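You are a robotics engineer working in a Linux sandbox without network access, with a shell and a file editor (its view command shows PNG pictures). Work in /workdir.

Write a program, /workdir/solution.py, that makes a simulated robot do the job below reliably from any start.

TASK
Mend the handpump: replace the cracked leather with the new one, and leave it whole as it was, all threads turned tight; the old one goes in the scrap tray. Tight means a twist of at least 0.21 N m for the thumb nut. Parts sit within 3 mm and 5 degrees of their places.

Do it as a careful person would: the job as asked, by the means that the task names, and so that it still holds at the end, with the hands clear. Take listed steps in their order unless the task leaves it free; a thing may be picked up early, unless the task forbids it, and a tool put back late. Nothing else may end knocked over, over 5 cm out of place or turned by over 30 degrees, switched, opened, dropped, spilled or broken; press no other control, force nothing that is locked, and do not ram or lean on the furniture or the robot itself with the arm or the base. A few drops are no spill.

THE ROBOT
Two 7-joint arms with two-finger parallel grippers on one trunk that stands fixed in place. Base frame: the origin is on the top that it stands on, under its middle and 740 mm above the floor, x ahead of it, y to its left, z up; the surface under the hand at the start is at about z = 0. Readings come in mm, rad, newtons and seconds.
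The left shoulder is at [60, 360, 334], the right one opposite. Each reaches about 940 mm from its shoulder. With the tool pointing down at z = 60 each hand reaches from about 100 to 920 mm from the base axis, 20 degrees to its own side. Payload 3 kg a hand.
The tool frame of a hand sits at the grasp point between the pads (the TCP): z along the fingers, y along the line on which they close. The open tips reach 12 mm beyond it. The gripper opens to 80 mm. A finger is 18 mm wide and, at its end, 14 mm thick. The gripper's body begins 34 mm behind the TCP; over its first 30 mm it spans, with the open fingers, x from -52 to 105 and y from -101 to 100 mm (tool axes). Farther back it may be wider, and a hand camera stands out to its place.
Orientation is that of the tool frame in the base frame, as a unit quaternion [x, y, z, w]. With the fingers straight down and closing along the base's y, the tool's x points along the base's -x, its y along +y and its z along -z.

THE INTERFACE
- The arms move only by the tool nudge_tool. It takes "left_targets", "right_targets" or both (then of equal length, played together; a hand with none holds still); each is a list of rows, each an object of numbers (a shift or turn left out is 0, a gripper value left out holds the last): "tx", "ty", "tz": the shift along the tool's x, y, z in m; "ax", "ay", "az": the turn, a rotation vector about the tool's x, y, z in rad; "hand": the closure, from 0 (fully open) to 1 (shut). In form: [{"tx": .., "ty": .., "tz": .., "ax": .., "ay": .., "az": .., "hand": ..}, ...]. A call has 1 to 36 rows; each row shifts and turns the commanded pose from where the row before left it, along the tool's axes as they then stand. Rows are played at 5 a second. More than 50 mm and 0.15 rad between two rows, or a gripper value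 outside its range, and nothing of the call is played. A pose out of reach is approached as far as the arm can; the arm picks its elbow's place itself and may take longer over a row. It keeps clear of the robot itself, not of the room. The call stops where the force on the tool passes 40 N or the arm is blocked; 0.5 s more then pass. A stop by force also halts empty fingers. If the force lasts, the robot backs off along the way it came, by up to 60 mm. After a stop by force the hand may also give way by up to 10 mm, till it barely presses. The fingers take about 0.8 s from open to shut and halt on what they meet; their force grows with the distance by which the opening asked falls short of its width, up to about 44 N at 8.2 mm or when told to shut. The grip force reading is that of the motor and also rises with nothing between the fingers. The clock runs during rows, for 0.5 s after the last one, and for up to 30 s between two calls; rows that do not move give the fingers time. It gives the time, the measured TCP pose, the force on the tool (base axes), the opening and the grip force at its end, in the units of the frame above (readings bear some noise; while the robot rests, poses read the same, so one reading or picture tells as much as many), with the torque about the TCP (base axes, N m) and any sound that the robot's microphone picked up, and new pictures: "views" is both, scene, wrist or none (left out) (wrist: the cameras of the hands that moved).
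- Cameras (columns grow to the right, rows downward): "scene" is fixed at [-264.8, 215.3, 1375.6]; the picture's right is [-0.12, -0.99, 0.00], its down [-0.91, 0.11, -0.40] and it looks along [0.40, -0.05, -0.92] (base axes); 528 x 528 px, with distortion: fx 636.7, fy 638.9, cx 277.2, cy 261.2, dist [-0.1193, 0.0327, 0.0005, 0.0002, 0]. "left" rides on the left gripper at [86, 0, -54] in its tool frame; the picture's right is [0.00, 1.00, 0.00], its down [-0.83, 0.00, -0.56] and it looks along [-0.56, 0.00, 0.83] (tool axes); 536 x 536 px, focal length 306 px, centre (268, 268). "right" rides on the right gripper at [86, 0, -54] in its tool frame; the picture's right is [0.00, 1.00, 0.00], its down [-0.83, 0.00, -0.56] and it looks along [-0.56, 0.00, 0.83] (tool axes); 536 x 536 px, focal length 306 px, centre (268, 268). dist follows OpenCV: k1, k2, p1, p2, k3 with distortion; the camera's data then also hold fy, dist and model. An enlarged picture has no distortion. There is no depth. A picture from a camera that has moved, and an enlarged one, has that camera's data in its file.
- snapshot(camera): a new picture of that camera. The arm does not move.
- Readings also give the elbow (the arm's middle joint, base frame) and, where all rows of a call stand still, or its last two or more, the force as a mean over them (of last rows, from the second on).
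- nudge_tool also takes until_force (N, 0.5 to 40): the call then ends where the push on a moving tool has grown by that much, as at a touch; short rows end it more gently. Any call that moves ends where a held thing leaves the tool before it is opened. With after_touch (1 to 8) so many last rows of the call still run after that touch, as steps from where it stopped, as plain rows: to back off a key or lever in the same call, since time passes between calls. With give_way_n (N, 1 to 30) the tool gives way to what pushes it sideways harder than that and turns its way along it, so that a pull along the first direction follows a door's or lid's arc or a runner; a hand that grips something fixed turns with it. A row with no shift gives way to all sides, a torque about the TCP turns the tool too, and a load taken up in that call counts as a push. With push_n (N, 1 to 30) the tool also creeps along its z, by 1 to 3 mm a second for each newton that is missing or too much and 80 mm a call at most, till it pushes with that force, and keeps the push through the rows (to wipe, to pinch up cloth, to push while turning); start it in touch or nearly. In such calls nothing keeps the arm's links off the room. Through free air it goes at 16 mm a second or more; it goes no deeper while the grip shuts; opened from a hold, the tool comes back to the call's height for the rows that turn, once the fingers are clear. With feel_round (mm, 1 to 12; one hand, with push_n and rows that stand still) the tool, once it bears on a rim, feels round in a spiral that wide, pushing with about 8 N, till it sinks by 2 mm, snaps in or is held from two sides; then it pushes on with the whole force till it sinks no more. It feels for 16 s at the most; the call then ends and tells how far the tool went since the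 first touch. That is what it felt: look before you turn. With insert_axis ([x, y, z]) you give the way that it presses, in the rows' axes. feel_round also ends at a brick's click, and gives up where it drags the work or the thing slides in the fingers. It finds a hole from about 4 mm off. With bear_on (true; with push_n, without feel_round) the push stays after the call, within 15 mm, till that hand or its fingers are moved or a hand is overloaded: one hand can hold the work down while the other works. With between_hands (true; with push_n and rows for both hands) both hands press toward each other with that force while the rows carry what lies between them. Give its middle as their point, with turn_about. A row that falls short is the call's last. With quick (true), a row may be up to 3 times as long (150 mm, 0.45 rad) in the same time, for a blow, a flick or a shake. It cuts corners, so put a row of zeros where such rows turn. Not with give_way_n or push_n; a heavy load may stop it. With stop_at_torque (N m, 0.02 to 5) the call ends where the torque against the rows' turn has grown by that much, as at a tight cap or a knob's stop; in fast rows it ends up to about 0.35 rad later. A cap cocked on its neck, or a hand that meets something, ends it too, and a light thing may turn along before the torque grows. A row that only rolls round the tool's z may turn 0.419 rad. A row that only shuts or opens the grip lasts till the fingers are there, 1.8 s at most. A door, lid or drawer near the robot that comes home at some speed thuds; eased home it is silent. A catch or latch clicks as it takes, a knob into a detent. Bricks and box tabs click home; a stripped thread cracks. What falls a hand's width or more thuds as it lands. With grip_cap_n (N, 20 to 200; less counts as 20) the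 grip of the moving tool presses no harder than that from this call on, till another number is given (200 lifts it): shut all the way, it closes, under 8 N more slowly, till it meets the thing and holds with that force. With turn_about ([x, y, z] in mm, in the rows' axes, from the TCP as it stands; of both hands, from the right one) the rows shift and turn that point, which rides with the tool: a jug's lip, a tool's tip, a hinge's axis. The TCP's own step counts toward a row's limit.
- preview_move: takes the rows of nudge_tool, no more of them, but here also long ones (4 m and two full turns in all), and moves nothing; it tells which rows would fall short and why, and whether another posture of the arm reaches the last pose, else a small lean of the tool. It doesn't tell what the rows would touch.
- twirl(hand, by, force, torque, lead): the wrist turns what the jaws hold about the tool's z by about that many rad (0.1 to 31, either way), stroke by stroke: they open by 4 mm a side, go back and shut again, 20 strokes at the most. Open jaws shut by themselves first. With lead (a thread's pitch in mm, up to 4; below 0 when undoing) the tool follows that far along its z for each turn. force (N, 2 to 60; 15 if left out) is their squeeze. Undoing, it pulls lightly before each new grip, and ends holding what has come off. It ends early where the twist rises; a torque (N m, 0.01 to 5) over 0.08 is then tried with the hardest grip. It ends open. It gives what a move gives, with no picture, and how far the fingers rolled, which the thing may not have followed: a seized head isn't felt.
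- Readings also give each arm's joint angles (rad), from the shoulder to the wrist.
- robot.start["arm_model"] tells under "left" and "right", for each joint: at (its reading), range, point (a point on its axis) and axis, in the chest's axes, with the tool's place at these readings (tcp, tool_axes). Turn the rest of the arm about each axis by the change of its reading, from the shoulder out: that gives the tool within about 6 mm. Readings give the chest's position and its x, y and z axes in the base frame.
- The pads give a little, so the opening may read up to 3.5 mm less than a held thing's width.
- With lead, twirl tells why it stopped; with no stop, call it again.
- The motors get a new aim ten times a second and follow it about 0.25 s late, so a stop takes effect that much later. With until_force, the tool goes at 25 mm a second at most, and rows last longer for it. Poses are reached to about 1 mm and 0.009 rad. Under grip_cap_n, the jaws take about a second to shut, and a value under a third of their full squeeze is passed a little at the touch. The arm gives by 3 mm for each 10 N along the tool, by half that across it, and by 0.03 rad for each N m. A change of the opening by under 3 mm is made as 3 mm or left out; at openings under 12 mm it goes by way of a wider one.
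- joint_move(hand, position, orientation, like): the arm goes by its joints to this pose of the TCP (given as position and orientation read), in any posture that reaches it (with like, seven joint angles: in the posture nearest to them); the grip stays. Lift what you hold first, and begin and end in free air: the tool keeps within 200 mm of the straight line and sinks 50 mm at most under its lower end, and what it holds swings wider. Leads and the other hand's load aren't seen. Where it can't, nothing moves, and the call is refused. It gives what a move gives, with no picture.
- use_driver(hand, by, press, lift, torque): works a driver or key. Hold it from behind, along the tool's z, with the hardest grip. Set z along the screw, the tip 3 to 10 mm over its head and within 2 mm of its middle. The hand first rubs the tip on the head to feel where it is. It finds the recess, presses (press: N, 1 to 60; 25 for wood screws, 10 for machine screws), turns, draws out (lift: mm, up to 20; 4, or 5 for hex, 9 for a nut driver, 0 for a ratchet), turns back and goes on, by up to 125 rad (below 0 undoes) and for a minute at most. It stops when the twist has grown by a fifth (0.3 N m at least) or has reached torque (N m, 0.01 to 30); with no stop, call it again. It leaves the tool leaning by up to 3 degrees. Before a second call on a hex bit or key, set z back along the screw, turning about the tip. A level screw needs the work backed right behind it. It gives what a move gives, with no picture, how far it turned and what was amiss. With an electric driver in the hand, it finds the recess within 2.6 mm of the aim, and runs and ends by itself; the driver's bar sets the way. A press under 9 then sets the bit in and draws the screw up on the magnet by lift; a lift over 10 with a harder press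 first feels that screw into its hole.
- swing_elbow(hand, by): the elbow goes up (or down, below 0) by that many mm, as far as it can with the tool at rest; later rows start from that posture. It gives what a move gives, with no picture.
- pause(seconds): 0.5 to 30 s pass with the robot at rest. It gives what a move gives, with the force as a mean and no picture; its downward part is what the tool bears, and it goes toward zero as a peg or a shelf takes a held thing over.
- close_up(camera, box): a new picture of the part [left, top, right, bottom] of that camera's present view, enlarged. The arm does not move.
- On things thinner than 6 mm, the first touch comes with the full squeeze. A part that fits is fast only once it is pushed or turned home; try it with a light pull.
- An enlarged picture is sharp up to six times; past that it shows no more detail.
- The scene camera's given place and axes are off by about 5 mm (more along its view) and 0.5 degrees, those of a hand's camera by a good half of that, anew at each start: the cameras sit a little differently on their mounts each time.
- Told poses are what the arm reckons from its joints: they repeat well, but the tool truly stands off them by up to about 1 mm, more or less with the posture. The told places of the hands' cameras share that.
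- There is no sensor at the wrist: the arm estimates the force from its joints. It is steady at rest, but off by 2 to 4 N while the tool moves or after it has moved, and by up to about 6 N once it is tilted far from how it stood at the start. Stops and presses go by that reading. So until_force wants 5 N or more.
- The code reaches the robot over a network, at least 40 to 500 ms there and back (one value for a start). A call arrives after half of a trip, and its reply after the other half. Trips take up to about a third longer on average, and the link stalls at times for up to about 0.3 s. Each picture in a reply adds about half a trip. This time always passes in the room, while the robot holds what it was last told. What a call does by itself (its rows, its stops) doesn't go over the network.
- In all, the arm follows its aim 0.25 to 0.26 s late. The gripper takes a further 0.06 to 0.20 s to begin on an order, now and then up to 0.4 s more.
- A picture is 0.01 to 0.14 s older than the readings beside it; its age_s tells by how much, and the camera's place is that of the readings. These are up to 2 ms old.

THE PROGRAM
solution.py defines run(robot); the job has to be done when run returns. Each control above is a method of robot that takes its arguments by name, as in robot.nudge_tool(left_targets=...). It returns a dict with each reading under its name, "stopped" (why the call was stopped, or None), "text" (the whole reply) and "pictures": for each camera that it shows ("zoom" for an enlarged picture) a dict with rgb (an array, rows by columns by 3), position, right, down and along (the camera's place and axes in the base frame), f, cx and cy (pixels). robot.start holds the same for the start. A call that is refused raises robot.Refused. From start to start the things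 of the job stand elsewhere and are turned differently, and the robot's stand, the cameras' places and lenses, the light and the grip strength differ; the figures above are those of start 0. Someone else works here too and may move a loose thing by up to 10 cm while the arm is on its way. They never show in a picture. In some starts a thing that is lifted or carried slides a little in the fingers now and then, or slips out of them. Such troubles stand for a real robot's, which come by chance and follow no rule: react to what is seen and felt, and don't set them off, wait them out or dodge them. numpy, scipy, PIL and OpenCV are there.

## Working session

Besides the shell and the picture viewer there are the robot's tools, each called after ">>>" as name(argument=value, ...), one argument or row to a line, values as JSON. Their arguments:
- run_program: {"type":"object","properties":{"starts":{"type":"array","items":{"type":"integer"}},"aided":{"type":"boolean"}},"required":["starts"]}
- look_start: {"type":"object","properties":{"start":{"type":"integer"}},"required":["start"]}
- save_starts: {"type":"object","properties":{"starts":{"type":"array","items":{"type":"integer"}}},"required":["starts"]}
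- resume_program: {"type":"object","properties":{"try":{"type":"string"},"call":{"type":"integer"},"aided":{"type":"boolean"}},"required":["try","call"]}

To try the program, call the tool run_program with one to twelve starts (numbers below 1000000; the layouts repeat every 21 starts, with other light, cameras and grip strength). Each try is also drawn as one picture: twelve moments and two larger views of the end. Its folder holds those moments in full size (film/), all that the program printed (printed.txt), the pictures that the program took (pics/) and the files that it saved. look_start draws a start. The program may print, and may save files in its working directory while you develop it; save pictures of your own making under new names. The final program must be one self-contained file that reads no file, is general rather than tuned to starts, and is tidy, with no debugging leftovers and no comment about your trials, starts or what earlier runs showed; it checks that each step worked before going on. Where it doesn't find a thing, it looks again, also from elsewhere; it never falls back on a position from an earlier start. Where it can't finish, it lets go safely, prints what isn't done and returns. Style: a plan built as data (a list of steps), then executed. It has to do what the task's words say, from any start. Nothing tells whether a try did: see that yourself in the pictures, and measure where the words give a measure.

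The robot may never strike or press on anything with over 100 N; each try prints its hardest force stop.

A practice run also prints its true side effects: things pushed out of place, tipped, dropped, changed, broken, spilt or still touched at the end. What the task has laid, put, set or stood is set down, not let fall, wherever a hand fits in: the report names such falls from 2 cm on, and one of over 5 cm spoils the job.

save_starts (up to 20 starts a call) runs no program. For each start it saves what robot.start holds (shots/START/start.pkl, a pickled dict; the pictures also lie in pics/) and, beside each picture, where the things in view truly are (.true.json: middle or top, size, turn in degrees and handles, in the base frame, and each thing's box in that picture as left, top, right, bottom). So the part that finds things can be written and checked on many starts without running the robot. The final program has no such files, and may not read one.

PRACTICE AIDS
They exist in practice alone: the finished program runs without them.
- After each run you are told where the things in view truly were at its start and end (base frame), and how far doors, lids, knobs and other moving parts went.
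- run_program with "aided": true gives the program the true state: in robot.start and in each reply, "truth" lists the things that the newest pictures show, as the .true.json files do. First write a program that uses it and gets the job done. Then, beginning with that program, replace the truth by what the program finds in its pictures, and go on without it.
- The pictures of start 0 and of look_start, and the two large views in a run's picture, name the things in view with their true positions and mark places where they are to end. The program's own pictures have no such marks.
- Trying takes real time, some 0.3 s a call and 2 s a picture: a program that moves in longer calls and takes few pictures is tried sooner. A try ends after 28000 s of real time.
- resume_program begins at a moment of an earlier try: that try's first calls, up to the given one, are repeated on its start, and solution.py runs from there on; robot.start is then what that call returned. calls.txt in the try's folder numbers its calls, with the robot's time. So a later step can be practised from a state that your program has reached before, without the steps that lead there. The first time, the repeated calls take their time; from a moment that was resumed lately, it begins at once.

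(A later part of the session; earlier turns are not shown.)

```bash
cd /workdir && cat src/d_*.py src/e_*.py
```

```text
# -------------------------------------------------------------------------------------- the things

# Each thing has its origin under its middle.  The x of the base, the pump and the leathers runs
# from stud to stud; their y points to the pump's lever and to the hinge of the leather's flap.
STUDS = (-62., 62.)
LEATHER_SEAT, PUMP_SEAT, NUT_SEAT, STUD_TOP, TRAY_FLOOR = 70., 74., 79., 95., 4.
THREAD = 7.5
PLATE = hull([(62, 0, 15.5), (0, 0, 30), (-62, 0, 15.5), (0, 0, 30)], 6.)
FLANGE = hull([(61.9, 0, 15.1), (0, 0, 30.2), (-61.9, 0, 15.1), (0, 0, 30.2)], 4.5)
BOARD = rectangle(100, 60, 2., 10.)
TRAY_RIM = rectangle(100, 55, 9., 10.)
SHEET = pose((0, -29, 132), turn('x', -27))

# solids: what it fills; balls: the same for a carried thing; period: the turn that leaves its
# outline the same; margin: how far on either side of an edge the coarse search compares colours.
Kind = namedtuple('Kind', 'edges solids balls period margin', defaults=((), (), 180., 6.))


def about(kind, pivot):
    """The same kind of thing with its origin at `pivot`."""
    back = inverse(pivot)

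    def edges(eye):
        rows = kind.edges(apply(pivot, eye))
        return np.c_[apply(back, rows[:, :3]), rows[:, 3:6] @ pivot[:3, :3], rows[:, 6:9] @ pivot[:3, :3], rows[:, 9]]
    return Kind(edges, placed(back, kind.solids))


def narrowing(width):
    """The share by which all of a leather narrows between jaws that hold its knob at this width."""
    return max(0., 1 - width / 21.1)


def squashed(leather, width):
    """A leather as it looks in jaws that close along y."""
    scale = np.array([1, 1 - narrowing(width), 1])

    def edges(eye):
        rows = leather.edges(eye / scale)
        return edge_rows(rows[:, :3] * scale, rows[:, 3:6], rows[:, 6:9], ANY)
    return Kind(edges, leather.solids[-1:])


def lying(tilt):
    """The pose of a nut that is tipped over by an angle, with its head over the origin."""
    axes = turn('y', tilt)
    return pose((-14 * axes[0, 2], 0, -(np.array([(8.3, 0, 0), (14, 0, 7), (14, 0, 21)]) @ axes[2]).min()), axes)


def footing(T):
    """The level pose under a nut that lies at T."""
    return T @ inverse(lying(tilt_of(T)))


def plate_solids(low, high):
    flank = [Solid(level(i * 28.9, j * 8.2, (low + high) / 2, -i * j * 13.5), np.array([31, 14, (high - low) / 2]), 0., 0.)
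             for i in (1, -1) for j in (1, -1)]
    return flank + [block((-77.5, -15.5, low), (77.5, 15.5, high), 15.5), post(0, 0, 30, low, high)]


def base_edges(eye):
    bolts = [silhouette(circle(i * 88, j * 47.5, 4.6, 8), 24, 28, eye, DARK) for i in (1, -1) for j in (1, -1)]
    studs = [flanks((x, 0, 81), (x, 0, 92), 4., eye, ANY) for x in STUDS]
    return np.concatenate([silhouette(BOARD, 0, 22, eye, WARM), *bolts, *studs])


def pump_edges(eye):
    holes = [hole(x, 4.4, 5, ANY) for x in STUDS]
    return np.concatenate([silhouette(FLANGE, 0, 5.1, eye, BRASS), *holes,
                           silhouette(circle(0, 0, 26.2, 24), 105.5, 116.6, eye, BRASS),
                           flanks((0, 0, 15), (0, 0, 90), 22.1, eye, BRASS, 10),
                           flanks((0, 0, 145), (0, 48, 149.6), 3.9, eye, ANY),
                           flanks((0, 56, 150.3), (0, 97, 154.3), 7.6, eye, ANY),
                           flanks((0, -30, 88.4), (0, -62, 89.7), 7.6, eye, BRASS)])


def leather_edges(tone):
    def edges(eye):
        holes = [hole(x, 5., 4, ANY) for x in STUDS]
        return np.concatenate([silhouette(PLATE, 0, 4, eye, tone), *holes,
                               silhouette(circle(0, 0, 11., 16), 4, 21, eye, ANY, (False, True))])
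    return edges


def hinge_side(view, T):
    """Above 0 if a leather's flap has its hinge toward y: the dark cut is then on the other side."""
    darkness = []
    for middle in (90, 270):
        points, normals = circle(0, 0, 19.7, 12, middle - 24, middle + 24)
        line = apply(T, points[:, None] + np.linspace(-4, 4, 33)[:, None] * normals[:, None] + 4 * UP)
        seen = view.sees(line[:, 16] + UP, placed(T, LEATHER_SOLIDS))
        profile = bilinear(view.channels[..., 0].copy(), view.project(line))[seen]
        darkness.append(np.median(np.median(profile, 1) - profile.min(1)) if seen.sum() > 3 else .2)
    return darkness[1] - darkness[0]


def nut_edges(eye):
    head, collar = circle(0, 0, 14.1, 28), circle(0, 0, 8.3, 18)
    rows = [silhouette(head, 7, 21, eye, DARK), flanks((0, 0, 9), (0, 0, 19), 14.4, eye, DARK, 5),
            silhouette(collar, 0, 7, eye, ANY, (True, False)), flanks((0, 0, 1.5), (0, 0, 5.5), 8.3, eye, ANY, 3)]
    if not 0 < eye[2] < 21:
        (points, normals), z = (head, 21) if eye[2] > 0 else (collar, 0)
        near = ((eye - points) * normals).sum(1) > 0
        rows += [rim((points[near], normals[near]), z, ANY, 0.), hole(0, 4.2, z, ANY)]
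    return np.concatenate(rows)


def tray_edges(eye):
    return silhouette(TRAY_RIM, 0, 32, eye, RED)


def leaflet_edges(_):
    """Three sides of the sheet, and the outlines of three boards that are printed on it."""
    lines = [(LIGHT, (-210, 149), (-210, -149), (210, -149), (210, 149)),
             (DARK, (77, -52), (77, -124), (192, -124), (192, -52), (77, -52)),
             (DARK, (-192, 53), (-106, 22), (-71, 50)), (DARK, (-44, -114), (18, -135), (43, -113))]
    rows = []
    for tone, *corners in lines:
        corners = apply(SHEET, [(x, 0, z) for x, z in corners])
        for a, b in zip(corners, corners[1:]):
            rows.append(segment(a, b, np.cross(SHEET[:3, 1], b - a), tone, int(np.linalg.norm(b - a) / 12) + 3)[1:-1])
    return np.concatenate(rows)


def finger_edges(width):
    def edges(_):
        rows = []
        for s in (1, -1):
            def at(x, y, z):
                return x, s * (width / 2 + y), z
            rows += [segment(at(9, 2.5, 8.3), at(9, 8, 8.3), (1, 0, 1), ANY),
                     segment(at(-9, 2, -6.15), at(-9, 8, -6.15), (-1, 0, -1), ANY),
                     segment(at(9, 9, 6.5), at(9, 9, -4.5), (0, s, 0), DARK, 12),
                     segment(at(6, 8.3, -6.3), at(-7, 8.3, -6.3), (0, s, 0), DARK, 12),
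                     segment(at(9, 14.15, 6.5), at(9, 14.15, -4.5), (0, s, 0), ANY)]
        return np.concatenate(rows)
    return edges


def hand_solids(width):
    """What of a hand stands in its own camera's way."""
    half = width / 2
    pads = [block((-9.5, s * (half + 7) - 7.7, -7), (9.5, s * (half + 7) + 7.7, 9)) for s in (1, -1)]
    fingers = [rod((0, s * (half + 11), -6), (0, s * (half + 34), -40), 12.5) for s in (1, -1)]
    return pads + fingers + [block((-22, -100, -90), (20, 100, -36))]


PLATE_BALLS = [(x, 0, 6, r) for x, r in ((-62, 18), (-35, 24), (0, 31), (35, 24), (62, 18))]
PUMP_BRASS = np.concatenate([PLATE[0][::5] * .85 + 3 * UP, circle(0, 0, 21, 6)[0] + 111 * UP, [(0, y, 89) for y in (-38, -52, -66)],
                             *[circle(0, 0, 16, 4)[0] + z * UP for z in (25, 55, 85)]])
LEATHER_SOLIDS = plate_solids(0, 4) + [post(0, 0, 11, 4, 22)]

BASE = Kind(base_edges, [block((-100, -60, 0), (100, 60, 22.5)), post(0, 0, 36, 22, 34), post(0, 0, 25, 24, 62),
                         *plate_solids(60, 70), *[post(x, 0, 4, 70, STUD_TOP) for x in STUDS]], margin=8.)
PUMP = Kind(pump_edges,
            plate_solids(0, 5) + [post(0, 0, 22.5, 5, 105), post(0, 0, 26.3, 104, 117), post(0, 0, 18, 117, 124),
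                                  block((-5, -8, 115), (5, 24, 148)), rod((0, -8, 144), (0, 54, 150), 4.),
                                  rod((0, 52, 150), (0, 101, 155), 8.), rod((0, 0, 89), (0, -74, 90), 8.),
                                  rod((0, -66, 90), (0, -73, 60), 8.5)],
            PLATE_BALLS + [(0, 0, z, 29) for z in (35, 70, 105)] + [(0, y, 140 + .15 * y, 16) for y in (0, 30, 60, 90)]
            + [(0, -45, 86, 14), (0, -70, 76, 20)], 360.)
NEW_LEATHER = Kind(leather_edges(WARM), LEATHER_SOLIDS, PLATE_BALLS)
OLD_LEATHER = Kind(leather_edges(DARK), LEATHER_SOLIDS, PLATE_BALLS)
NUT = Kind(nut_edges, [post(0, 0, 8.3, 0, 7), post(0, 0, 14, 7, 21)], [(0, 0, 11, 18)], 1., 5.)
ASSEMBLY = [BASE, about(PUMP, level(0, 0, -PUMP_SEAT)), *[about(NUT, level(x, 0, -NUT_SEAT)) for x in STUDS]]
HANDPUMP = Kind(lambda eye: np.concatenate([part.edges(eye) for part in ASSEMBLY]),
                [s for part in ASSEMBLY for s in part.solids], period=360., margin=7.)
TRAY = Kind(tray_edges, [block((-100, -55, 0), (100, 55, TRAY_FLOOR), 9.)]
            + [block((-95, s * 53.5 - 1.5, 0), (95, s * 53.5 + 1.5, 32)) for s in (1, -1)]
            + [block((s * 98.5 - 1.5, -50, 0), (s * 98.5 + 1.5, 50, 32)) for s in (1, -1)], margin=8.)
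LEAFLET = Kind(leaflet_edges, [*placed(SHEET, [block((-210, 1, -149), (210, 4, 149))]), block((-210, -25, 0), (210, 97, 130))],
               period=360., margin=9.)

BENCH = block((-2000, -2000, -500), (2000, 2000, 0))
WALLS = [block((595, -2000, 0), (1500, 2000, 2000)), block((-2000, -1500, 0), (2000, -545, 2000))]
MAST = [post(0, 0, 46, 0, 85), block((-100, -26, 84), (74, 26, 110)), rod((-8, 0, 100), (-190, 0, 860), 20),
        block((-260, -110, 800), (-50, 110, 1000))]


def foot_solids(y):
    return [block((-95, y - 97, 0), (134, y + 97, 25), 45), block((-85, y - 80, 0), (128, y + 80, 90), 55),
            post(60, y, 62, 0, 300)]


def mast_fence(leeway):
    """About the room round the mast that the robot keeps its elbows out of."""
    return [rod((-56, 0, 300), (-190, 0, 860), 45. - 2 * leeway)]


def foot_fence(y, leeway):
    """About the room round an arm's foot that the robot keeps its hands out of."""
    *blocks, pillar = foot_solids(y)
    return placed(np.eye(4), blocks, 18. - leeway) + [pillar, post(60, y, 67, 0, 180)._replace(swell=30. - leeway)]


# ---------------------------------------------------------------------------------------- the arms

HAND_BALLS = np.array([(x, y, -46, 14) for x in (-10, 12) for y in np.linspace(-89, 89, 11)]
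                      + [(0, y, z, 28) for y in np.linspace(-77, 77, 6) for z in (-62, -80)]
                      + [(x, y, z, 10) for x in (-44, -30) for y in (-10, 10) for z in (-50, -64)]
                      + [(0, 0, -95, 38), (0, 0, -130, 53), (60, 0, -127, 33), (55, 0, -82, 18)]
                      + [(88, y, -54, 23) for y in (-6, 6)], float)
# The postures in which an arm overlooks the bench, and in which it is out of the other's way.
LOOKOUT = np.array([.15, -.66, -.13, 2.31, .26, 1.99, .03])
PARKED = np.array([0., -.66, 0., 1.72, 0., 2.15, 0.])
LINK_MARGIN, JOINT_MARGIN, FARTHEST_BACK = 8., .06, -1.35


def finger_balls(width):
    finger = (3, 7, 6, 7), (-3, 7, 6, 7), (0, 9, -3, 10), (0, 13, -13, 11), (0, 22, -27, 13)
    return np.array([(x, s * (width / 2 + y), z, r) for s in (1, -1) for x, y, z, r in finger])


class Chain:
    """The kinematics of one arm for many postures at once, with balls that cover its links."""

    def __init__(self, start, side):
        model, chest = start['arm_model'][side], np.array(start['chest position'])
        self.home = np.array(model['at'])
        self.low, self.high = np.array(model['range']).T
        self.low[1] = max(self.low[1], FARTHEST_BACK)
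        self.points, self.axes = np.array(model['point']) + chest, unit(model['axis'])
        self.tool = pose(model['tcp'] + chest, Rotation.from_matrix(np.array(model['tool_axes']).T).as_matrix())
        self.cross = np.array([np.cross(np.eye(3), a) for a in self.axes])
        shoulder, _, _, elbow, wrist, _, flange = self.points
        upper, down = unit(self.points[2] - shoulder), self.tool[:3, 2]
        fore = self.axes[4] * np.sign(self.axes[4] @ (wrist - elbow))
        aside = self.axes[5] * (1 if side == 'right' else -1)
        flange = flange + down * ((wrist - flange) @ down)
        balls = [(0, shoulder + k * self.axes[1], 58) for k in (-70, 0, 70)]
        balls += [(link, shoulder + k * upper, 60) for link, k in ((1, 110), (1, 170), (2, 220), (2, 265))]
        balls += [(2, elbow + k * self.axes[3], 57) for k in (-55, 0, 55)]
        balls += [(3, wrist - k * fore, 58) for k in (320, 280, 230)]
        balls += [(4, wrist - k * fore + off * aside, r) for k, off, r in
                  ((185, 40, 48), (140, 75, 34), (100, 82, 34), (55, 82, 40), (0, 80, 50), (0, 35, 50))]
        balls += [(5, wrist - 5 * aside, 50), (5, (wrist + flange) / 2, 48)]
        balls += [(5, flange + k * down, 48) for k in (-35, 0, 35)]
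        self.link, self.centres, self.radii = (np.array(part) for part in zip(*balls))

    def links(self, Q):
        change = (np.atleast_2d(Q) - self.home)[..., None, None]
        own = np.eye(3) + np.sin(change) * self.cross + (1 - np.cos(change)) * (self.cross @ self.cross)
        turns, shifts = [np.tile(np.eye(3), (len(own), 1, 1))], [np.zeros((len(own), 3))]
        for i in range(7):
            turns.append(turns[-1] @ own[:, i])
            shifts.append(shifts[-1] + (turns[-2] - turns[-1]) @ self.points[i])
        return np.stack(turns[1:], 1), np.stack(shifts[1:], 1)

    def shape(self, Q):
        """The poses of the tool and the centres of the links' balls."""
        turns, shifts = self.links(Q)
        last = np.tile(np.eye(4), (len(turns), 1, 1))
        last[:, :3, :3], last[:, :3, 3] = turns[:, 6], shifts[:, 6]
        return last @ self.tool, np.einsum('nbij,bj->nbi', turns[:, self.link], self.centres) + shifts[:, self.link]

    def solve(self, Q, T, rounds):
        """The least changes of the postures Q that reach the poses T, and which of them arrive."""
        for done in range(rounds + 1):
            turns, shifts = self.links(Q)
            place = turns[:, 6] @ self.tool[:3, 3] + shifts[:, 6]
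            twist = T[..., :3, :3] @ (turns[:, 6] @ self.tool[:3, :3]).transpose(0, 2, 1)
            error = np.c_[(T[..., :3, 3] - place) / 250, Rotation.from_matrix(twist).as_rotvec()]
            if done == rounds:
                return Q, np.linalg.norm(error, axis=1) < 2e-3
            axes = np.einsum('nkij,kj->nki', turns, self.axes)
            levers = place[:, None] - np.einsum('nkij,kj->nki', turns, self.points) - shifts
            columns = np.concatenate([np.cross(axes, levers) / 250, axes], 2)
            step = (columns @ np.linalg.solve(columns.transpose(0, 2, 1) @ columns + 1e-4 * np.eye(6), error[..., None]))[..., 0]
            step /= np.maximum(1, 2 * np.abs(step).max(1, keepdims=True))
            Q = np.clip(Q + step, self.low + (rounds > 5) * .2, self.high - (rounds > 5) * .2)

    def solids(self, q):
        (tool,), (centres,) = self.shape(q)
        hand = placed(tool, [block((-55, -102, -150), (110, 102, 12), 40.)])
        return hand + [ball(c, r) for c, r in zip(centres, self.radii)]


class Room:
    """What one arm, with its jaws at some opening, has to keep clear of."""

    def __init__(self, chain, solids, opening, leeway):
        self.chain = chain
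        self.solids, self.foot = Solids(solids), Solids(foot_fence(chain.points[0, 1], leeway))
        self.hand = np.r_[HAND_BALLS, finger_balls(opening)]
        self.pads = self.hand[:, 2] > -5

    def hand_gaps(self, T):
        gaps = self.solids.distance(riding(T, self.hand)) - self.hand[:, 3]
        return np.c_[gaps[:, self.pads].min(1), gaps[:, ~self.pads].min(1)]

    def hand_fits(self, stances):
        return self.hand_gaps(tool_pose(stances)).min(1) > 0

    def gaps(self, Q, load=None):
        """Per posture, the clearances of pads, hand, links, own foot, own body, each joint and the load's balls."""
        chain = self.chain
        T, centres = chain.shape(Q)
        near, moving, far = chain.link <= 1, chain.link >= 1, chain.link >= 4
        outer = np.concatenate([centres[:, far], riding(T, self.hand)], 1), np.r_[chain.radii[far], self.hand[:, 3]]
        gaps = [*self.hand_gaps(T).T, self.solids.distance(centres[:, moving]) - chain.radii[moving] - LINK_MARGIN,
                self.foot.distance(outer[0]) - outer[1],
                np.linalg.norm(outer[0][:, :, None] - centres[:, None, near], axis=3) - outer[1][:, None] - chain.radii[near],
                *(100 * (np.minimum(Q - chain.low, chain.high - Q) - JOINT_MARGIN)).T]
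        if load is not None:
            spots = riding(T, load)
            gaps += [np.minimum(self.solids.distance(spots), self.foot.distance(spots) + 12) - load[..., 3],
                     np.linalg.norm(spots[:, :, None] - centres[:, None], axis=3) - load[..., 3:] - chain.radii]
        return np.array([g.reshape(len(T), -1).min(1) for g in gaps]).T

    def gap(self, Q, load=None):
        """The least clearance in each posture; the pads have to come close to things, so theirs counts fourfold."""
        gaps = self.gaps(Q, load)
        return np.minimum(4 * gaps[:, 0], gaps[:, 1:].min(1))

    def freest(self, Q):
        return Q[np.minimum(self.gaps(Q).min(1), 60).argmax()]

    def postures(self, stances, tries):
        """Clear postures that reach the stances, and the index of the stance of each."""
        index = np.repeat(np.arange(len(stances)), tries)
        seeds = RANDOM.uniform(self.chain.low, self.chain.high, (len(index), 7))
        seeds[::2, :6] = LOOKOUT[:6] + RANDOM.normal(0, .6, seeds[::2, :6].shape)
        Q, arrived = self.chain.solve(seeds, tool_pose(stances[index]), 24)
        if arrived.any():
            arrived[arrived] = self.gap(Q[arrived]) > 0
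        return Q[arrived], index[arrived]

    def follow(self, Q, ways, loads=None):
        """Track each way from its posture as the arm would: the last postures and the least clearances."""
        Q, gap = Q.copy(), np.full(len(Q), 50.)
        for leg in range(ways.shape[1] - 1):
            for stances in between(ways[:, leg], ways[:, leg + 1], 25., 10.) if len(Q) else ():
                live = np.flatnonzero(gap > 0)
                if len(live):
                    after, arrived = self.chain.solve(Q[live], tool_pose(stances[live]), 3)
                    smooth = arrived & (np.abs(after - Q[live]).max(1) < .4)
                    room = self.gap(after, None if loads is None else loads[live])
                    Q[live], gap[live] = after, np.where(smooth, np.minimum(gap[live], room), -1.)
        return Q, gap

    def path(self, start, goal):
        """Postures from start to goal, between which the arm can go by its joints."""
        ends = np.array([start, goal])
        least, wanted = self.gaps(ends) - 1.5, np.array([1, 1, 1.3, .7, .7] + 7 * [.8])

        def line(a, b):
            return np.linspace(a, b, 2 + int(np.abs(b - a).max() / .02))[1:]

        def clear(Q):
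            away = np.abs(Q[:, None] - ends).max(2, keepdims=True)
            return (self.gaps(Q) >= np.minimum((least + 2 * margin * wanted * away).min(1), margin * wanted)).all(1)

        def grow(tree, towards):
            branch = min(tree, key=lambda nodes: np.linalg.norm(nodes[-1] - towards))
            whole = line(branch[-1], towards)
            for Q in np.array_split(whole, 1 + len(whole) // 15):
                free = clear(Q).cumprod().sum()
                if free > 3 or free == len(Q):
                    branch = branch + [Q[-1 if free == len(Q) else free - 3]]
                    tree.append(branch)
                if free < len(Q):
                    return branch, False
            return branch, True

        trees = [[start]], [[goal]]
        for count, margin in enumerate(np.linspace(32., 8., 1200)):
            tree = trees[count % 2]
            centres = start + RANDOM.random() * (goal - start), PARKED, *[tree[i][-1] for i in RANDOM.integers(len(tree), size=3)]
            samples = centres[count % 5] + RANDOM.normal(0, RANDOM.uniform(.1, .6), (12, 7))
            grown, _ = grow(tree, self.freest(samples) if count else goal)
            joined, met = grow(trees[1 - count % 2], grown[-1])
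            if met:
                nodes = (grown + joined[::-1])[::-1 if count % 2 else 1]
                kept = [0]
                while kept[-1] < len(nodes) - 1:
                    kept.append(next((j for j in range(len(nodes) - 1, kept[-1] + 1, -1)
                                      if clear(line(nodes[kept[-1]], nodes[j])).all()), kept[-1] + 1))
                return [nodes[i] for i in kept]
        raise Trouble('there is no clear path for the arm')


class Arm:
    """One arm with its camera.  `aim` is the commanded pose, from which the rows of a move count,
    and `shunned` holds the stances at which something went wrong."""

    def __init__(self, robot, side):
        self.robot, self.side, self.reading = robot, side, robot.start
        self.chain = Chain(robot.start, side)
        self.aim, self.stance, self.shunned = self.pose, stance_of(self.pose), []
        self.mount = inverse(self.pose) @ told_camera(robot.start['pictures'][side])

    def read(self, name):
        return np.array(self.reading[f'{self.side}_{name}'], float)

    @property
    def pose(self):
        return pose(self.read('position'), Rotation.from_quat(self.read('orientation')).as_matrix())

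    @property
    def joints(self):
        return self.read('joint angles')

    @property
    def width(self):
        return float(self.read('gripper_width'))

    def dislike(self, stances):
        """An extra cost for stances like the shunned ones."""
        off = stances[..., None, :] - np.reshape(self.shunned, (-1, 6))
        off[..., 3] = wrap(off[..., 3])
        return 3 * np.exp(-((off / [40, 40, 40, 25, 25, 25]) ** 2).sum(-1)).sum(-1)

    def forget_aim(self):
        self.aim, self.stance = self.pose, stance_of(self.pose, self.stance[3])

    def ask(self, control, **arguments):
        try:
            return getattr(self.robot, control)(**arguments)
        except self.robot.Refused as why:
            raise Trouble(f'{control} was refused: {why}') from None

    def pause(self, seconds=.5):
        self.reading = self.ask('pause', seconds=seconds)

    def rows(self, way, step, swing):
        """The rows for a way: stances to pass, and numbers, which are openings of the jaws.

        The robot keeps four decimals of a row, so each row makes up for the rounding of the last.
        """
        rows, aim, at = [], self.aim, self.stance
        for item in way:
            if np.isscalar(item):
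                rows.append({'hand': float(np.clip(1 - item / 80, 0, 1))})
                continue
            for at in between(at, item, step, swing):
                change = inverse(aim) @ tool_pose(at)
                values = np.r_[change[:3, 3] / 1000, Rotation.from_matrix(change[:3, :3]).as_rotvec()].round(4)
                aim = aim @ pose(1000 * values[:3], Rotation.from_rotvec(values[3:]).as_matrix())
                rows.append(dict(zip(('tx', 'ty', 'tz', 'ax', 'ay', 'az'), values.tolist())))
        return rows, aim, at

    def move(self, way, step=25., swing=8., **options):
        """Follow a way; tells why the arm stopped short of its end, if it did."""
        rows, self.aim, self.stance = self.rows(way, step, swing)
        for first in range(0, len(rows), 36):
            self.reading = self.ask('nudge_tool', **{f'{self.side}_targets': rows[first:first + 36]}, **options)
            why = self.reading['stopped'] or ('out of reach' in self.reading['text'] and 'out of reach')
            if why:
                self.forget_aim()
                return why
        return None

    def go(self, way, **options):
        why = self.move(way, **options)
        if why:
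            raise Trouble(f'the {self.side} arm stopped: {why}')

    def feel(self, target, force, step=2.):
        """Go straight and slowly towards a stance; tells whether something was met on the way."""
        line, aimed = unit((target - self.stance)[:3]), target
        why = self.move([target], step=step, until_force=force)
        if why and 'was asked' not in why:
            raise Trouble(f'the {self.side} arm stopped: {why}')
        if why:
            self.stance = shifted(aimed, line * (line @ (self.pose[:3, 3] - aimed[:3])))
            self.aim = tool_pose(self.stance)
        return bool(why)

    def lower(self, target, depth=5.):
        """Feel down to a stance and a little beyond; tells how far above it something bore the hand."""
        for force in (8., 13.):
            if not self.feel(raised(target, -depth), force) or self.pose[2, 3] < target[2] + 3:
                break
        return self.pose[2, 3] - target[2]

    def reaches(self, way):
        rows = self.rows(way, 200., 30.)[0][:36]
        return 'every row is in reach' in self.ask('preview_move', **{f'{self.side}_targets': rows})['text']

    def travel(self, path):
        """Go by the joints through postures, in hops short enough to be made as they are planned.

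        Tells whether the tool arrived; the robot may decline a hop, or end it in a posture of its own.
        """
        planned = path[0]
        for a, b in zip(path, path[1:]):
            tools = self.chain.shape(np.linspace(a, b, 20))[0]
            length = np.linalg.norm(np.diff(tools[:, :3, 3], axis=0), axis=1).sum()
            for q in np.linspace(a, b, 2 + int(max(length / 280, np.abs(b - a).max() / 1.3)))[1:]:
                if np.abs(self.joints - planned).max() > .12:
                    return False
                T, planned = self.chain.shape(q)[0][0], q
                try:
                    self.reading = self.ask('joint_move', hand=self.side, position=T[:3, 3].tolist(), like=q.tolist(),
                                            orientation=Rotation.from_matrix(T[:3, :3]).as_quat().tolist())
                except Trouble:
                    return False
                self.aim, self.stance = T, stance_of(T)
                if self.reading['stopped']:
                    self.forget_aim()
                    raise Trouble(f"the {self.side} arm stopped: {self.reading['stopped']}")
        return True

    def look(self, centre=None, radius=0.):
        """A view of all that the camera sees, or an enlarged one of a ball; None if that is out of sight."""
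        if centre is None:
            picture = self.ask('snapshot', camera=self.side)['pictures'][self.side]
        else:
            whole = self.robot.start['pictures'][self.side]
            x, y, depth = apply(inverse(self.pose @ self.mount), centre)
            size = whole['rgb'].shape[0]
            middle = np.array([whole['cx'], whole['cy']]) + whole['f'] * np.array([x, y]) / max(depth, 1.)
            if middle.min() < 0 or middle.max() > size:
                return None
            half = int(np.clip(whole['f'] * radius * np.linalg.norm([x, y, depth]) / depth ** 2, size / 12, size / 2))
            corner = np.clip(middle - half, 0, size - 2 * half).astype(int)
            picture = self.ask('close_up', camera=self.side, box=[*corner.tolist(), *(corner + 2 * half).tolist()])['pictures']['zoom']
        return View(picture, self.pose @ self.mount, placed(self.pose, hand_solids(self.width)))

    def calibrate(self):
        """Find how the camera truly sits, from where it sees the open fingers."""
        self.go([80., 80.])
        view = self.look()
        view.screens = []
        found = fit([view], Kind(finger_edges(80.)), self.pose, (10, 10, 10, 0, 0, 0), (3, 3, 3, .3, .3, .3))
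        if found.share < .7:
            raise Trouble(f'the {self.side} camera does not see its fingers')
        self.mount = inverse(found.pose) @ view.camera

    def true_camera(self, seen, true):
        """Turn the camera about the TCP, so that it sees a far point where that truly is."""
        seen, true = apply(inverse(self.pose), [seen, true])
        self.mount = pose(axes=Rotation.align_vectors([true], [seen])[0].as_matrix()) @ self.mount
```

```bash
cd /workdir && cat src/f_*.py
```

```text
# ------------------------------------------------------------------------------------------ routes

# How a thing is held: the TCP's height over its bottom, how far off that may be, the least and greatest
# width there, the jaws' opening on the way in, their force, the lift that frees it from the studs, the
# height that the hand keeps over it while it comes near, and its grips (azimuth, lean, half a stroke, cost).
# The hand is too wide to stand upright beside the barrel, so it leans away from the pump at a nut.
# A gripped leather narrows, so its holes fit the studs only if the jaws close gently and across it.
Hold = namedtuple('Hold', 'height tolerance widths opening force rise headroom grips')
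NUT_HOLD = Hold(17.5, 3., (18., 33.), 40., 200., 16., 0.,
                [(a, lean, 0, cost) for a in range(0, 360, 10) for lean, cost in ((25, 0), (-45, 1.5), (45, 2))])
NUT_TURNING = NUT_HOLD._replace(rise=11., grips=[(a + 180 * (lean < 0), lean, half, 150 / half + abs(a) / 200 + cost)
                                                 for lean, cost in ((25, 0), (38, .8), (-50, 1.2))
                                                 for a in range(-60, 61, 6) for half in (50, 45, 40, 34, 27, 21, 16)])
LEATHER_LEANS = 0, -12, 10, 16, 22, -25, -38
LEATHER_HOLD = Hold(19.2, 5., (16., 25.), 44., 20., 42., 0.,
                    [(a, lean, 0, abs(lean) / 25) for a in range(0, 360, 10) for lean in LEATHER_LEANS])
LEATHER_ON_STUDS = LEATHER_HOLD._replace(grips=[(side + a, lean, 0, (a / 12) ** 2 + abs(lean) / 25)
                                                for side in (0, 180) for a in range(-20, 21, 5) for lean in LEATHER_LEANS])
PUMP_HOLD = Hold(112., 4., (41., 57.), 76., 200., 42., 40.,
                 [(a, lean, 0, cost) for a in range(0, 360, 15) for lean, cost in ((-55, 0), (-48, .2), (-65, 2), (55, 3))])

THINGS = {'handpump': (HANDPUMP, None), 'base': (BASE, None), 'tray': (TRAY, None), 'leaflet': (LEAFLET, None),
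          'pump': (PUMP, PUMP_HOLD), 'right nut': (NUT, NUT_HOLD), 'left nut': (NUT, NUT_HOLD),
          'cracked leather': (OLD_LEATHER, LEATHER_HOLD), 'new leather': (NEW_LEATHER, LEATHER_HOLD)}
SEATS = {'pump': level(0, 0, PUMP_SEAT), 'right nut': level(STUDS[1], 0, NUT_SEAT), 'left nut': level(STUDS[0], 0, NUT_SEAT, 180),
         'cracked leather': level(0, 0, LEATHER_SEAT), 'new leather': level(0, 0, LEATHER_SEAT)}
GATE, ASKEW = 70., 4.

Grip = namedtuple('Grip', 'pose stance half cost')
Taking = namedtuple('Taking', 'cost grip first last')
# One end of a route: the thing's pose there, the arm's posture at the gate, and the hand's stances:
# at the gate with open jaws, gripping, with the thing lifted clear, at carrying height, and midway.
End = namedtuple('End', 'pose posture gate grip lifted over via')
Route = namedtuple('Route', 'cost arm near far')


def gate_of(s, hold):
    """The stance from which the hand comes in to a grip."""
    return raised(backed(s, GATE), hold.headroom)


def grips_on_fallen_nut(T):
    """Jaws that close along the line about which the nut is tipped can tip it back; others can only shift it."""
    foot, height = footing(T), NUT_HOLD.height
    if tilt_of(T) > 170:
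        places = [(foot @ level(0, 0, 0, yaw), (0, 0, height), a, 0.) for yaw in range(0, 360, 20) for a in (0, 180)]
    else:
        places = [(foot, (0, 0, height), a, 3. * (a % 180 > 0)) for a in range(0, 360, 15)]
        places += [(foot, (-3.5, 0, 16), a, 2.) for a in (90, 270) if tilt_of(T) > 80]
    return [Grip(F @ lying(tilt_of(T)), stance(apply(F, place), yaw_of(F) + a, lean), 0, cost)
            for F, place, a, cost in places for lean in (-50, -38, -25, -12, 0, 12, 25)]


def grips_on_toppled_pump(T):
    """Grips on the cap and on the barrel; those cost more in which the pump's weight would swing it."""
    tools = [T @ tool_pose(stance(z * UP, a, lean)) for z in (60, 75, 112) for a in range(0, 360, 10)
             for lean in (-48, -55, -62, -70, -78, -86, 55, 70)]
    return [Grip(T, stance_of(tool), 0, abs(np.cross(apply(T, 60 * UP) - tool[:3, 3], UP) @ tool[:3, 1]) / 15) for tool in tools]


def grips_on(kind, hold, T):
    if tilt_of(T) > ASKEW and (kind is NUT or kind is PUMP):
        return grips_on_fallen_nut(T) if kind is NUT else grips_on_toppled_pump(T)
    return [Grip(T, stance_of(T @ tool_pose(stance(hold.height * UP, a, lean))), *rest) for a, lean, *rest in hold.grips]


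def stance_for(T, held, azimuth):
    """The stance that brings a thing to T if it has the pose `held` in the tool's frame; both may be many."""
    return stance_of(T @ inverse(held), azimuth)


def tightness(gap):
    return np.maximum(0, 1 - gap / 14) ** 2


def awkwardness(Q):
    return .1 * np.linalg.norm((Q - LOOKOUT)[:, :6], axis=1)


def takings(arm, room, room_with_thing, hold, grips):
    """The ways to make one of the grips, turn the thing and lift it, the cheapest first."""
    ways = np.array([[gate_of(s, hold), backed(s, GATE - 15), s, swung(s, -half), swung(s, half),
                      *[raised(swung(s, k * half), hold.rise) for k in (1, -1, 0)]] for _, s, half, _ in grips])
    costs = np.array([grip.cost for grip in grips]) + arm.dislike(ways[:, 2:5]).max(1)
    fitting = np.flatnonzero(np.all([room_with_thing.hand_fits(ways[:, k]) for k in range(5)], 0))
    if not len(fitting):
        return []
    first, index = room_with_thing.postures(ways[fitting, 0], int(np.clip(1500 / len(fitting), 10, 60)))
    last, gap = room_with_thing.follow(first, ways[fitting[index], :5])
    first, last, index, gap = (a[gap > 0] for a in (first, last, fitting[index], gap))
    last, lift_gap = room.follow(last, ways[index, 4:])
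    costs = costs[index] + tightness(np.minimum(gap, lift_gap)) + awkwardness(first)
    return [Taking(costs[i], grips[index[i]], first[i], last[i]) for i in np.argsort(costs) if lift_gap[i] > 0]


def draft_routes(name, taken, fars, count=30000):
    """Random carries from the takings to `fars`: the indices of both, the stances, the load's balls and the costs."""
    kind, hold = THINGS[name]
    i, j = ((len(options) * RANDOM.random(count) ** power).astype(int) for options, power in ((taken, 2.5), (fars, 2.)))
    a, near, near_cost = (np.array(part)[i] for part in zip(*((t.grip.stance, t.grip.pose, t.cost) for t in taken)))
    far, far_cost = (np.array(part)[j] for part in zip(*fars))
    held = inverse(tool_pose(a)) @ near
    b = stance_for(far, held, a[:, 3])
    b[:, 3] -= 360 * np.sign(b[:, 3] - a[:, 3]) * (RANDOM.random(count) < .2)
    lifted, extra = raised(a, hold.rise), RANDOM.choice([0, 0, 35, 70, 130], count)
    leave = shifted(raised(lifted, extra), (kind is NUT) * (35 * np.sign(a[:, 4:5]) * heading(a[:, 3]) + 15 * UP))
    drop = np.where(RANDOM.random(count) < .33, np.maximum(45, leave[:, 2] - b[:, 2]), RANDOM.choice([45, 75], count))
    detour = RANDOM.choice([0, 1], (count, 1)) * RANDOM.uniform([-30, -90, 0, -40, 0, 0], [150, 90, 110, 40, 0, 0], (count, 6))
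    ways = np.stack([gate_of(a, hold), a, lifted, leave, (leave + raised(b, drop)) / 2 + detour, raised(b, drop),
                     b, backed(b, GATE), gate_of(b, hold)], 1)
    effort = np.abs(b[:, 3] - a[:, 3]) + extra + drop + np.linalg.norm(detour, axis=1)
    balls = np.array(kind.balls, float)
    loads = np.dstack([riding(held, balls), np.tile(balls[:, 3], (count, 1))])
    return i, j, ways, loads, near_cost + far_cost + effort / 200 + .3 * RANDOM.random(count)


def find_routes(arm, room, taken, name, fars, wanted=1):
    """Some cheap routes from one of the takings to one of `fars` (pose, cost), the cheapest first."""
    if not taken or not fars:
        return []
    i, j, ways, loads, costs = draft_routes(name, taken, fars)
    costs += arm.dislike(ways[:, 6])
    Q, gaps = np.array([taking.last for taking in taken])[i], np.full(len(i), 50.)
    order = np.r_[np.argsort(costs[:3000]), 3000:len(costs)]
    order = order[(np.abs(ways[order, 6, 4:]) < [90, 8]).all(1)]
    found, followed = [], 0
    for live in np.split(order, 200 * np.cumsum(range(1, 17))):
        for k in (6, 7, 8, 5, 4, 3):
            live = live[room.hand_fits(ways[live, k])] if len(live) else live
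        followed += len(live)
        for legs, loaded in ((slice(2, 4), False), (slice(3, 6), True), (slice(5, 9), False)):
            Q[live], gap = room.follow(Q[live], ways[live, legs], loads[live] if loaded else None)
            gaps[live], live = np.minimum(gaps[live], gap), live[gap > 0]
        found += list(live)
        if len(found) >= wanted or followed > 3000:
            break
    costs += tightness(gaps) + awkwardness(Q)
    return [Route(costs[k], arm, End(taken[i[k]].grip.pose, taken[i[k]].first, *ways[k, :5]),
                  End(fars[j[k]][0], Q[k], *ways[k, [8, 6]], raised(ways[k, 6], 33), *ways[k, [5, 4]]))
            for k in sorted(found, key=lambda k: costs[k])]


def free_spots(kind, solids, origin):
    """Poses (with costs, the cheapest first) in which a thing that is at `origin` can stand elsewhere on the bench."""
    poses = np.array([level(x, y, 0, yaw) for x in range(90, 421, 30) for y in range(-420, 391, 30) for yaw in range(0, 360, 30)])
    balls = np.array(kind.balls + [(0, 0, 110, 30)], float)
    free = (Solids(solids).distance(riding(poses, balls)) - balls[:, 3]).min(1)
    wanted = 120 if tilt_of(origin) > ASKEW else 55 if kind is NUT else 80
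    away = np.linalg.norm(poses[:, :2, 3] - origin[:2, 3], axis=1)
    cost = away / 250 + np.maximum(wanted - free, 0) / 20
    return [(poses[i], cost[i]) for i in np.argsort(cost) if free[i] > 15 and away[i] > 70][:1500]
```

```bash
cd /workdir && cat src/g_*.py
```

```text
# ---------------------------------------------------------------------------------- what is where

FOUND, SURE = .55, .7
NUT_LIES = [(0., 0.), (180., 0.)] + [(tilt, yaw) for tilt in (51., 90.) for yaw in range(0, 360, 45)]


def best(fits, guess=None):
    return max(fits, key=lambda found: found.evidence, default=Fit(guess, 0, 0))


def settled(solids, poses, points):
    """The poses let down from the height of the studs till one of the points meets the bench or a solid."""
    spots = riding(poses, np.array(points, float))
    corner = spots[..., :2].min((0, 1))
    cells = np.rint((spots[..., :2] - corner) / 4).astype(int)
    grid = corner + 4 * np.moveaxis(np.indices(cells.max((0, 1)) + 1), 0, -1)
    tops = np.max([z * (solids.distance(np.insert(grid, 2, z, axis=2)) < 1.6) for z in np.arange(4., 100., 4.)], 0)
    poses = poses.copy()
    poses[:, 2, 3] += (tops[cells[..., 0], cells[..., 1]] - spots[..., 2]).max(1)
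    return poses


def distinct(poses, points, count):
    """The first few poses that put the points in clearly different places."""
    chosen = []
    for T in poses:
        if len(chosen) < count and all(np.abs(apply(T - other, points)).max() > 18 for other in chosen):
            chosen.append(T)
    return chosen


class Scene:
    """The arms and the things: `at` holds their poses, `lost` those that have to be searched for,
    `dropped` those that fell or toppled, and `felt` the places at which the studs were felt."""

    def __init__(self, robot):
        self.arms = [Arm(robot, side) for side in SIDES]
        self.at, self.felt = {}, {}
        self.lost, self.dropped = set(), set()

    def seat(self, name):
        return self.at['base'] @ SEATS[name]

    def rests_on_studs(self, name):
        """The pose of a thing that is put over the studs and let go."""
        return pose(THREAD * (THINGS[name][0] is NUT) * UP) @ self.seat(name)

    def on_studs(self, name, T):
        off = inverse(self.seat(name)) @ T
        return np.linalg.norm(off[:2, 3]) < 10 and -3 < off[2, 3] < THREAD + 3 and tilt_of(T) < ASKEW

    def seated(self, name):
        return name in SEATS and name in self.at and name not in self.lost and self.on_studs(name, self.at[name])

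    def note_stud(self, name, place):
        """Set the base, and what sits on it, by the places at which its studs were felt."""
        self.felt[name] = np.r_[place[:2], 0.]
        if len(self.felt) == 2:
            line = self.felt['right nut'] - self.felt['left nut']
            change = level(*sum(self.felt.values()) / 2, np.degrees(np.arctan2(line[1], line[0]))) @ inverse(self.at['base'])
        else:
            change = pose((self.felt[name] - self.seat(name)[:3, 3]) * [1, 1, 0])
        for part in [part for part in self.at if self.seated(part)] + ['base']:
            self.at[part] = change @ self.at[part]

    def solids(self, *but, swell=0.):
        return MAST + [s for name, T in self.at.items() if name not in but for s in placed(T, THINGS[name][0].solids, swell)]

    def screens(self, *but):
        return self.solids(*but) + [s for arm in self.arms for s in foot_solids(arm.chain.points[0, 1])]

    # Going about

    def room(self, arm, opening, but=None, more=(), leeway=0.):
        other = self.arms[arm is self.arms[0]]
        robot = [*mast_fence(leeway), *foot_fence(other.chain.points[0, 1], leeway),
                 *placed(np.eye(4), other.chain.solids(other.joints), 13. - leeway / 2)]
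        leaflet = (placed(self.at['leaflet'], LEAFLET.solids, 14. - leeway / 2) if 'leaflet' in self.at
                   else [block((140, -2000, 0), (2000, 2000, 275))])
        return Room(arm.chain, [BENCH, *WALLS, *robot, *leaflet, *more, *self.solids(but, 'leaflet', swell=3.)], opening, leeway)

    def travel(self, arm, posture):
        """Take an arm to a posture; where the robot goes otherwise than planned, plan anew by way of a freer one."""
        room = self.room(arm, arm.width)
        for attempt in range(6):
            before = arm.joints
            if arm.travel(room.path(before, posture)):
                return
            if attempt or np.abs(arm.joints - before).max() < .01:
                arm.travel(room.path(arm.joints, room.freest(arm.joints + RANDOM.normal(0, .25, (60, 7)))))
        raise Trouble(f'the {arm.side} arm does not get there')

    def rest(self, posture):
        for arm in sorted(self.arms, key=lambda arm: arm.pose[2, 3]):
            if max(apart(arm.pose, arm.chain.shape(posture)[0][0])) > 4:
                self.travel(arm, posture)

    # Seeing

    def fit_standing(self, views, name, guess, wider=1.):
        """A thing's pose at the height and tilt of the guess, by the view that shows it best."""
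        kind, foot = THINGS[name][0], level(*guess[:3, 3])
        spin = 0. if kind is NUT and abs(guess[2, 2]) > .99 else 25. if kind is NUT else 5. * wider
        pivot = inverse(guess) @ foot
        fits = [fit([view], about(kind, pivot), foot, (6 * wider, 6 * wider, 0, 0, 0, spin), (5, 5, .01, .01, .01, .01 + spin),
                    self.screens(name)) for view in views]
        good = [found for found in fits if found.evidence > 0] or [best(fits, foot)]
        return Fit(best(good).pose @ inverse(pivot), sum(f.found for f in good), sum(f.missed for f in good))

    def fit_thing(self, views, name, guess, wider=1.):
        """Refine a thing's pose.  What has fallen may lie askew, and a nut in any of its stable ways."""
        kind = THINGS[name][0]
        if kind is NUT and name in self.dropped and not self.on_studs(name, guess):
            return best(self.fit_standing(views, name, footing(guess) @ level(0, 0, 0, yaw) @ lying(tilt), wider)
                        for tilt, yaw in NUT_LIES)
        if kind is NUT or tilt_of(guess) < ASKEW:
            return self.fit_standing(views, name, guess, wider)
        return fit(views, kind, guess, wider * np.array([6, 6, 6, 10, 6, 6]), (6, 6, 6, 10, 6, 6), self.screens(name))

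    def examine(self, arms, name, guess, wider=1.):
        """Fit a thing in enlarged pictures; of the new leather, also tell which way its hinge points."""
        points = apply(guess, THINGS[name][0].edges(1e6 * UP)[:, :3])
        centre = (points.min(0) + points.max(0)) / 2
        radius = np.linalg.norm(points - centre, axis=1).max() + 16 * wider
        views = list(filter(None, (arm.look(centre, radius) for arm in arms)))
        found = self.fit_thing(views, name, guess, wider)
        if name == 'new leather' and sum(hinge_side(view, found.pose) for view in views) < -.05:
            return found._replace(pose=found.pose @ level(0, 0, 0, 180))
        return found

    def fallen_poses(self, name, views):
        """The likeliest poses of a fallen thing that lies on or against something near where it fell."""
        kind, above = THINGS[name][0], level(*self.at[name][:2, 3], 30)
        changes = RANDOM.uniform(-1, 1, (60000, 6)) * [130, 130, 0, 0, 0, 90 * (kind is not NUT)]
        tilts = RANDOM.normal(0, 1, (60000, 6)) * [0, 0, 0, 24, 14, 0] * (kind is not NUT)
        poses = nudged(above, changes) @ nudged(np.eye(4), tilts.clip(-50, 50))
        poses = settled(Solids(self.screens(name)), poses, [(0, 0, 0)] if kind is NUT else PLATE[0][::3])
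        scores = sum(Probe(view, kind, above, []).contrast(poses, 6.) for view in views)
        return distinct(poses[np.argsort(-scores)[:400]], PLATE[0], 4 if kind is NUT else 12)

    def toppled_poses(self, views):
        """The poses in which the pump covers most of the brass in the views, each also turned by half."""
        maps = [view.brass(placed(np.eye(4), self.screens('pump'), 4.)) for view in views]

        def cover(poses, blur):
            spots = riding(poses, PUMP_BRASS)
            return sum(bilinear(cv2.GaussianBlur(brass, (0, 0), blur), view.project(spots)).mean(1)
                       for view, brass in zip(views, maps)) + np.minimum(spots[..., 2].min(1), 0) / 50
        poses = []
        for view, brass in 2 * list(zip(views, maps)):
            odds = cv2.blur(brass, (9, 9)).ravel().astype(float).clip(.01) ** 4
            rays = view.rays(np.c_[np.divmod(RANDOM.choice(len(odds), 30000, p=odds / odds.sum()), brass.shape[1])[::-1]])
            batch = np.tile(np.eye(4), (30000, 1, 1))
            batch[:, :3, :3] = Rotation.from_euler('ZXZ', RANDOM.random((30000, 3)) * [360, 100, 360], degrees=True).as_matrix()
            batch[:, :3, 3] = view.eye + rays * (view.eye[2] - RANDOM.uniform(25, 150, (30000, 1))) / np.maximum(-rays[:, 2:], .2)
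            batch = batch @ level(0, 0, -60)
            poses.append(batch[np.argsort(-cover(batch, 6.))[:80]])
        poses = np.concatenate(poses)
        for size in np.geomspace(12, 1.5, 14):
            trials = poses[:, None] @ nudged(np.eye(4), np.r_[np.zeros((1, 6)), RANDOM.normal(0, size, (39, 6))])
            scores = cover(trials.reshape(-1, 4, 4), max(size / 2, 1.)).reshape(-1, 40)
            poses = trials[np.arange(len(poses)), scores.argmax(1)]
        return [T @ level(0, 0, 0, yaw) for T in distinct(poses[np.argsort(-scores.max(1))], PUMP_BRASS, 8) for yaw in (0, 180)]

    def seek(self, name, arms, views):
        """Search the whole bench for a thing."""
        kind = THINGS[name][0]
        known, inner = Solids(self.screens(name)), kind.edges(1e6 * UP)[:, :3] * [.85, .85, 1] + UP
        guesses = [T for T in search(views, kind, (-120, -560), (620, 640), 0.)
                   if (known.distance(apply(T, inner)) > 0).mean() > .95][:6]
        if name in SEATS:
            guesses = [settled(known, T[None], [(0, 0, 0)])[0] for T in guesses]
        if name in self.at:
            guesses += [self.at[name]]
        if name in self.dropped:
            guesses += [self.rests_on_studs(name)] + ([] if kind is PUMP else self.fallen_poses(name, views))
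        if kind is PUMP:
            guesses += self.toppled_poses(views)
        rough = [(self.fit_standing if kind is NUT else self.fit_thing)(views, name, T, 1.5) for T in guesses]
        taken = [self.at[other][:3, 3] for other in SEATS if other in self.at.keys() - self.lost - {name} and not self.seated(other)]
        rough = sorted((found for found in rough if all(np.linalg.norm(found.pose[:3, 3] - place) > 22 for place in taken)
                        and found.share > .35), key=lambda found: -found.evidence)
        found = best(self.examine(arms, name, found.pose) for found in rough[:3])
        if found.share < FOUND or found.evidence < 10:
            return False
        self.note_pose(name, found.pose)
        self.lost.discard(name)
        return True

    def note_pose(self, name, T):
        """Note where a thing was seen; if it sits on the studs, they tell that better than a picture."""
        if name in SEATS and self.on_studs(name, T):
            turned = THINGS[name][0] is not NUT and abs(wrap(yaw_of(T) - yaw_of(self.seat(name)))) > 90
            T = self.at[name] if self.seated(name) else self.rests_on_studs(name) @ level(0, 0, 0, 180 * turned)
        self.at[name] = T

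    def still_there(self, name, views):
        found = self.fit_standing(views, name, self.at[name])
        if found.missed and (found.share < SURE or THINGS[name][0] is NUT):
            found = self.examine(self.arms, name, self.at[name])
        if found.share > FOUND:
            self.note_pose(name, found.pose)
        return found.share > FOUND or not found.missed

    def survey(self, names):
        """Check from the resting arms that things are where they were, and search for those that are not."""
        self.rest(LOOKOUT)
        views = [arm.look() for arm in self.arms]
        self.lost.update(name for name in names if name not in self.at)
        for name in sorted(names, key=lambda name: name in self.lost):
            if name not in self.lost and self.still_there(name, views):
                continue
            if self.seek(name, self.arms, views) or name not in self.lost:
                continue
            if name in SEATS and name in self.at:
                self.dropped.add(name)
            if not self.seek(name, self.arms, views) and not self.look_around(name):
                raise Trouble(f'the {name} is not to be seen')

    def look_around(self, name):
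        """Search for a thing from other places over the bench."""
        for arm, sign in zip(self.arms, (1, -1)):
            for x, y in ((290, 100), (200, 20), (440, 150), (420, 380)):
                Q, _ = self.room(arm, arm.width).postures(np.array([stance((x, sign * y, 400), 180, -25)]), 20)
                if len(Q):
                    self.travel(arm, Q[awkwardness(Q).argmin()])
                    if self.seek(name, [arm], [arm.look()]):
                        self.rest(LOOKOUT)
                        return True
            self.rest(LOOKOUT)
        return False

    def see_held(self, arm, name, held, view):
        """The pose of a held thing in the tool's frame as the view shows it, or `held` if it does not."""
        kind, hold = THINGS[name]
        jaws = level(*arm.pose[:3, 3], arm.stance[3])
        pivot = inverse(arm.pose @ held) @ jaws
        shape = squashed(about(kind, pivot), arm.width) if hold is LEATHER_HOLD else about(kind, pivot)
        free = np.array([.5, .5, 1, 0, 0, 0] if kind is NUT else 6 * [1])
        slack = .01 + free * [2, .7, 1.5, 1, 3, 2]
        kept = fit([view], shape, jaws, free * [1.5, .5, 1.5, 0, 2, 2], slack, self.screens(name))
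        slid = best(fit([view], shape, pose(-depth * UP) @ jaws, free * [6, 1, 4, 2, 12, 12], 2.5 * slack, self.screens(name))
                    for depth in (0, 7, 14))
        found = slid if slid.evidence > kept.evidence + 8 else kept
        return inverse(arm.pose) @ found.pose @ inverse(pivot) if found.share > SURE else held

    def see_base(self, arm, name, held, view):
        """The base as a view shows it that also shows the held thing, so that the errors of both cancel."""
        screens = self.screens(name, 'base') + placed(arm.pose @ held, THINGS[name][0].solids)
        found = fit([view], BASE, self.at['base'], (2, 2, 0, 0, 0, 0), (1.5, 1.5, .3, .01, .01, .5), screens)
        return found.pose if found.share > SURE and found.found > 20 else self.at['base']
```

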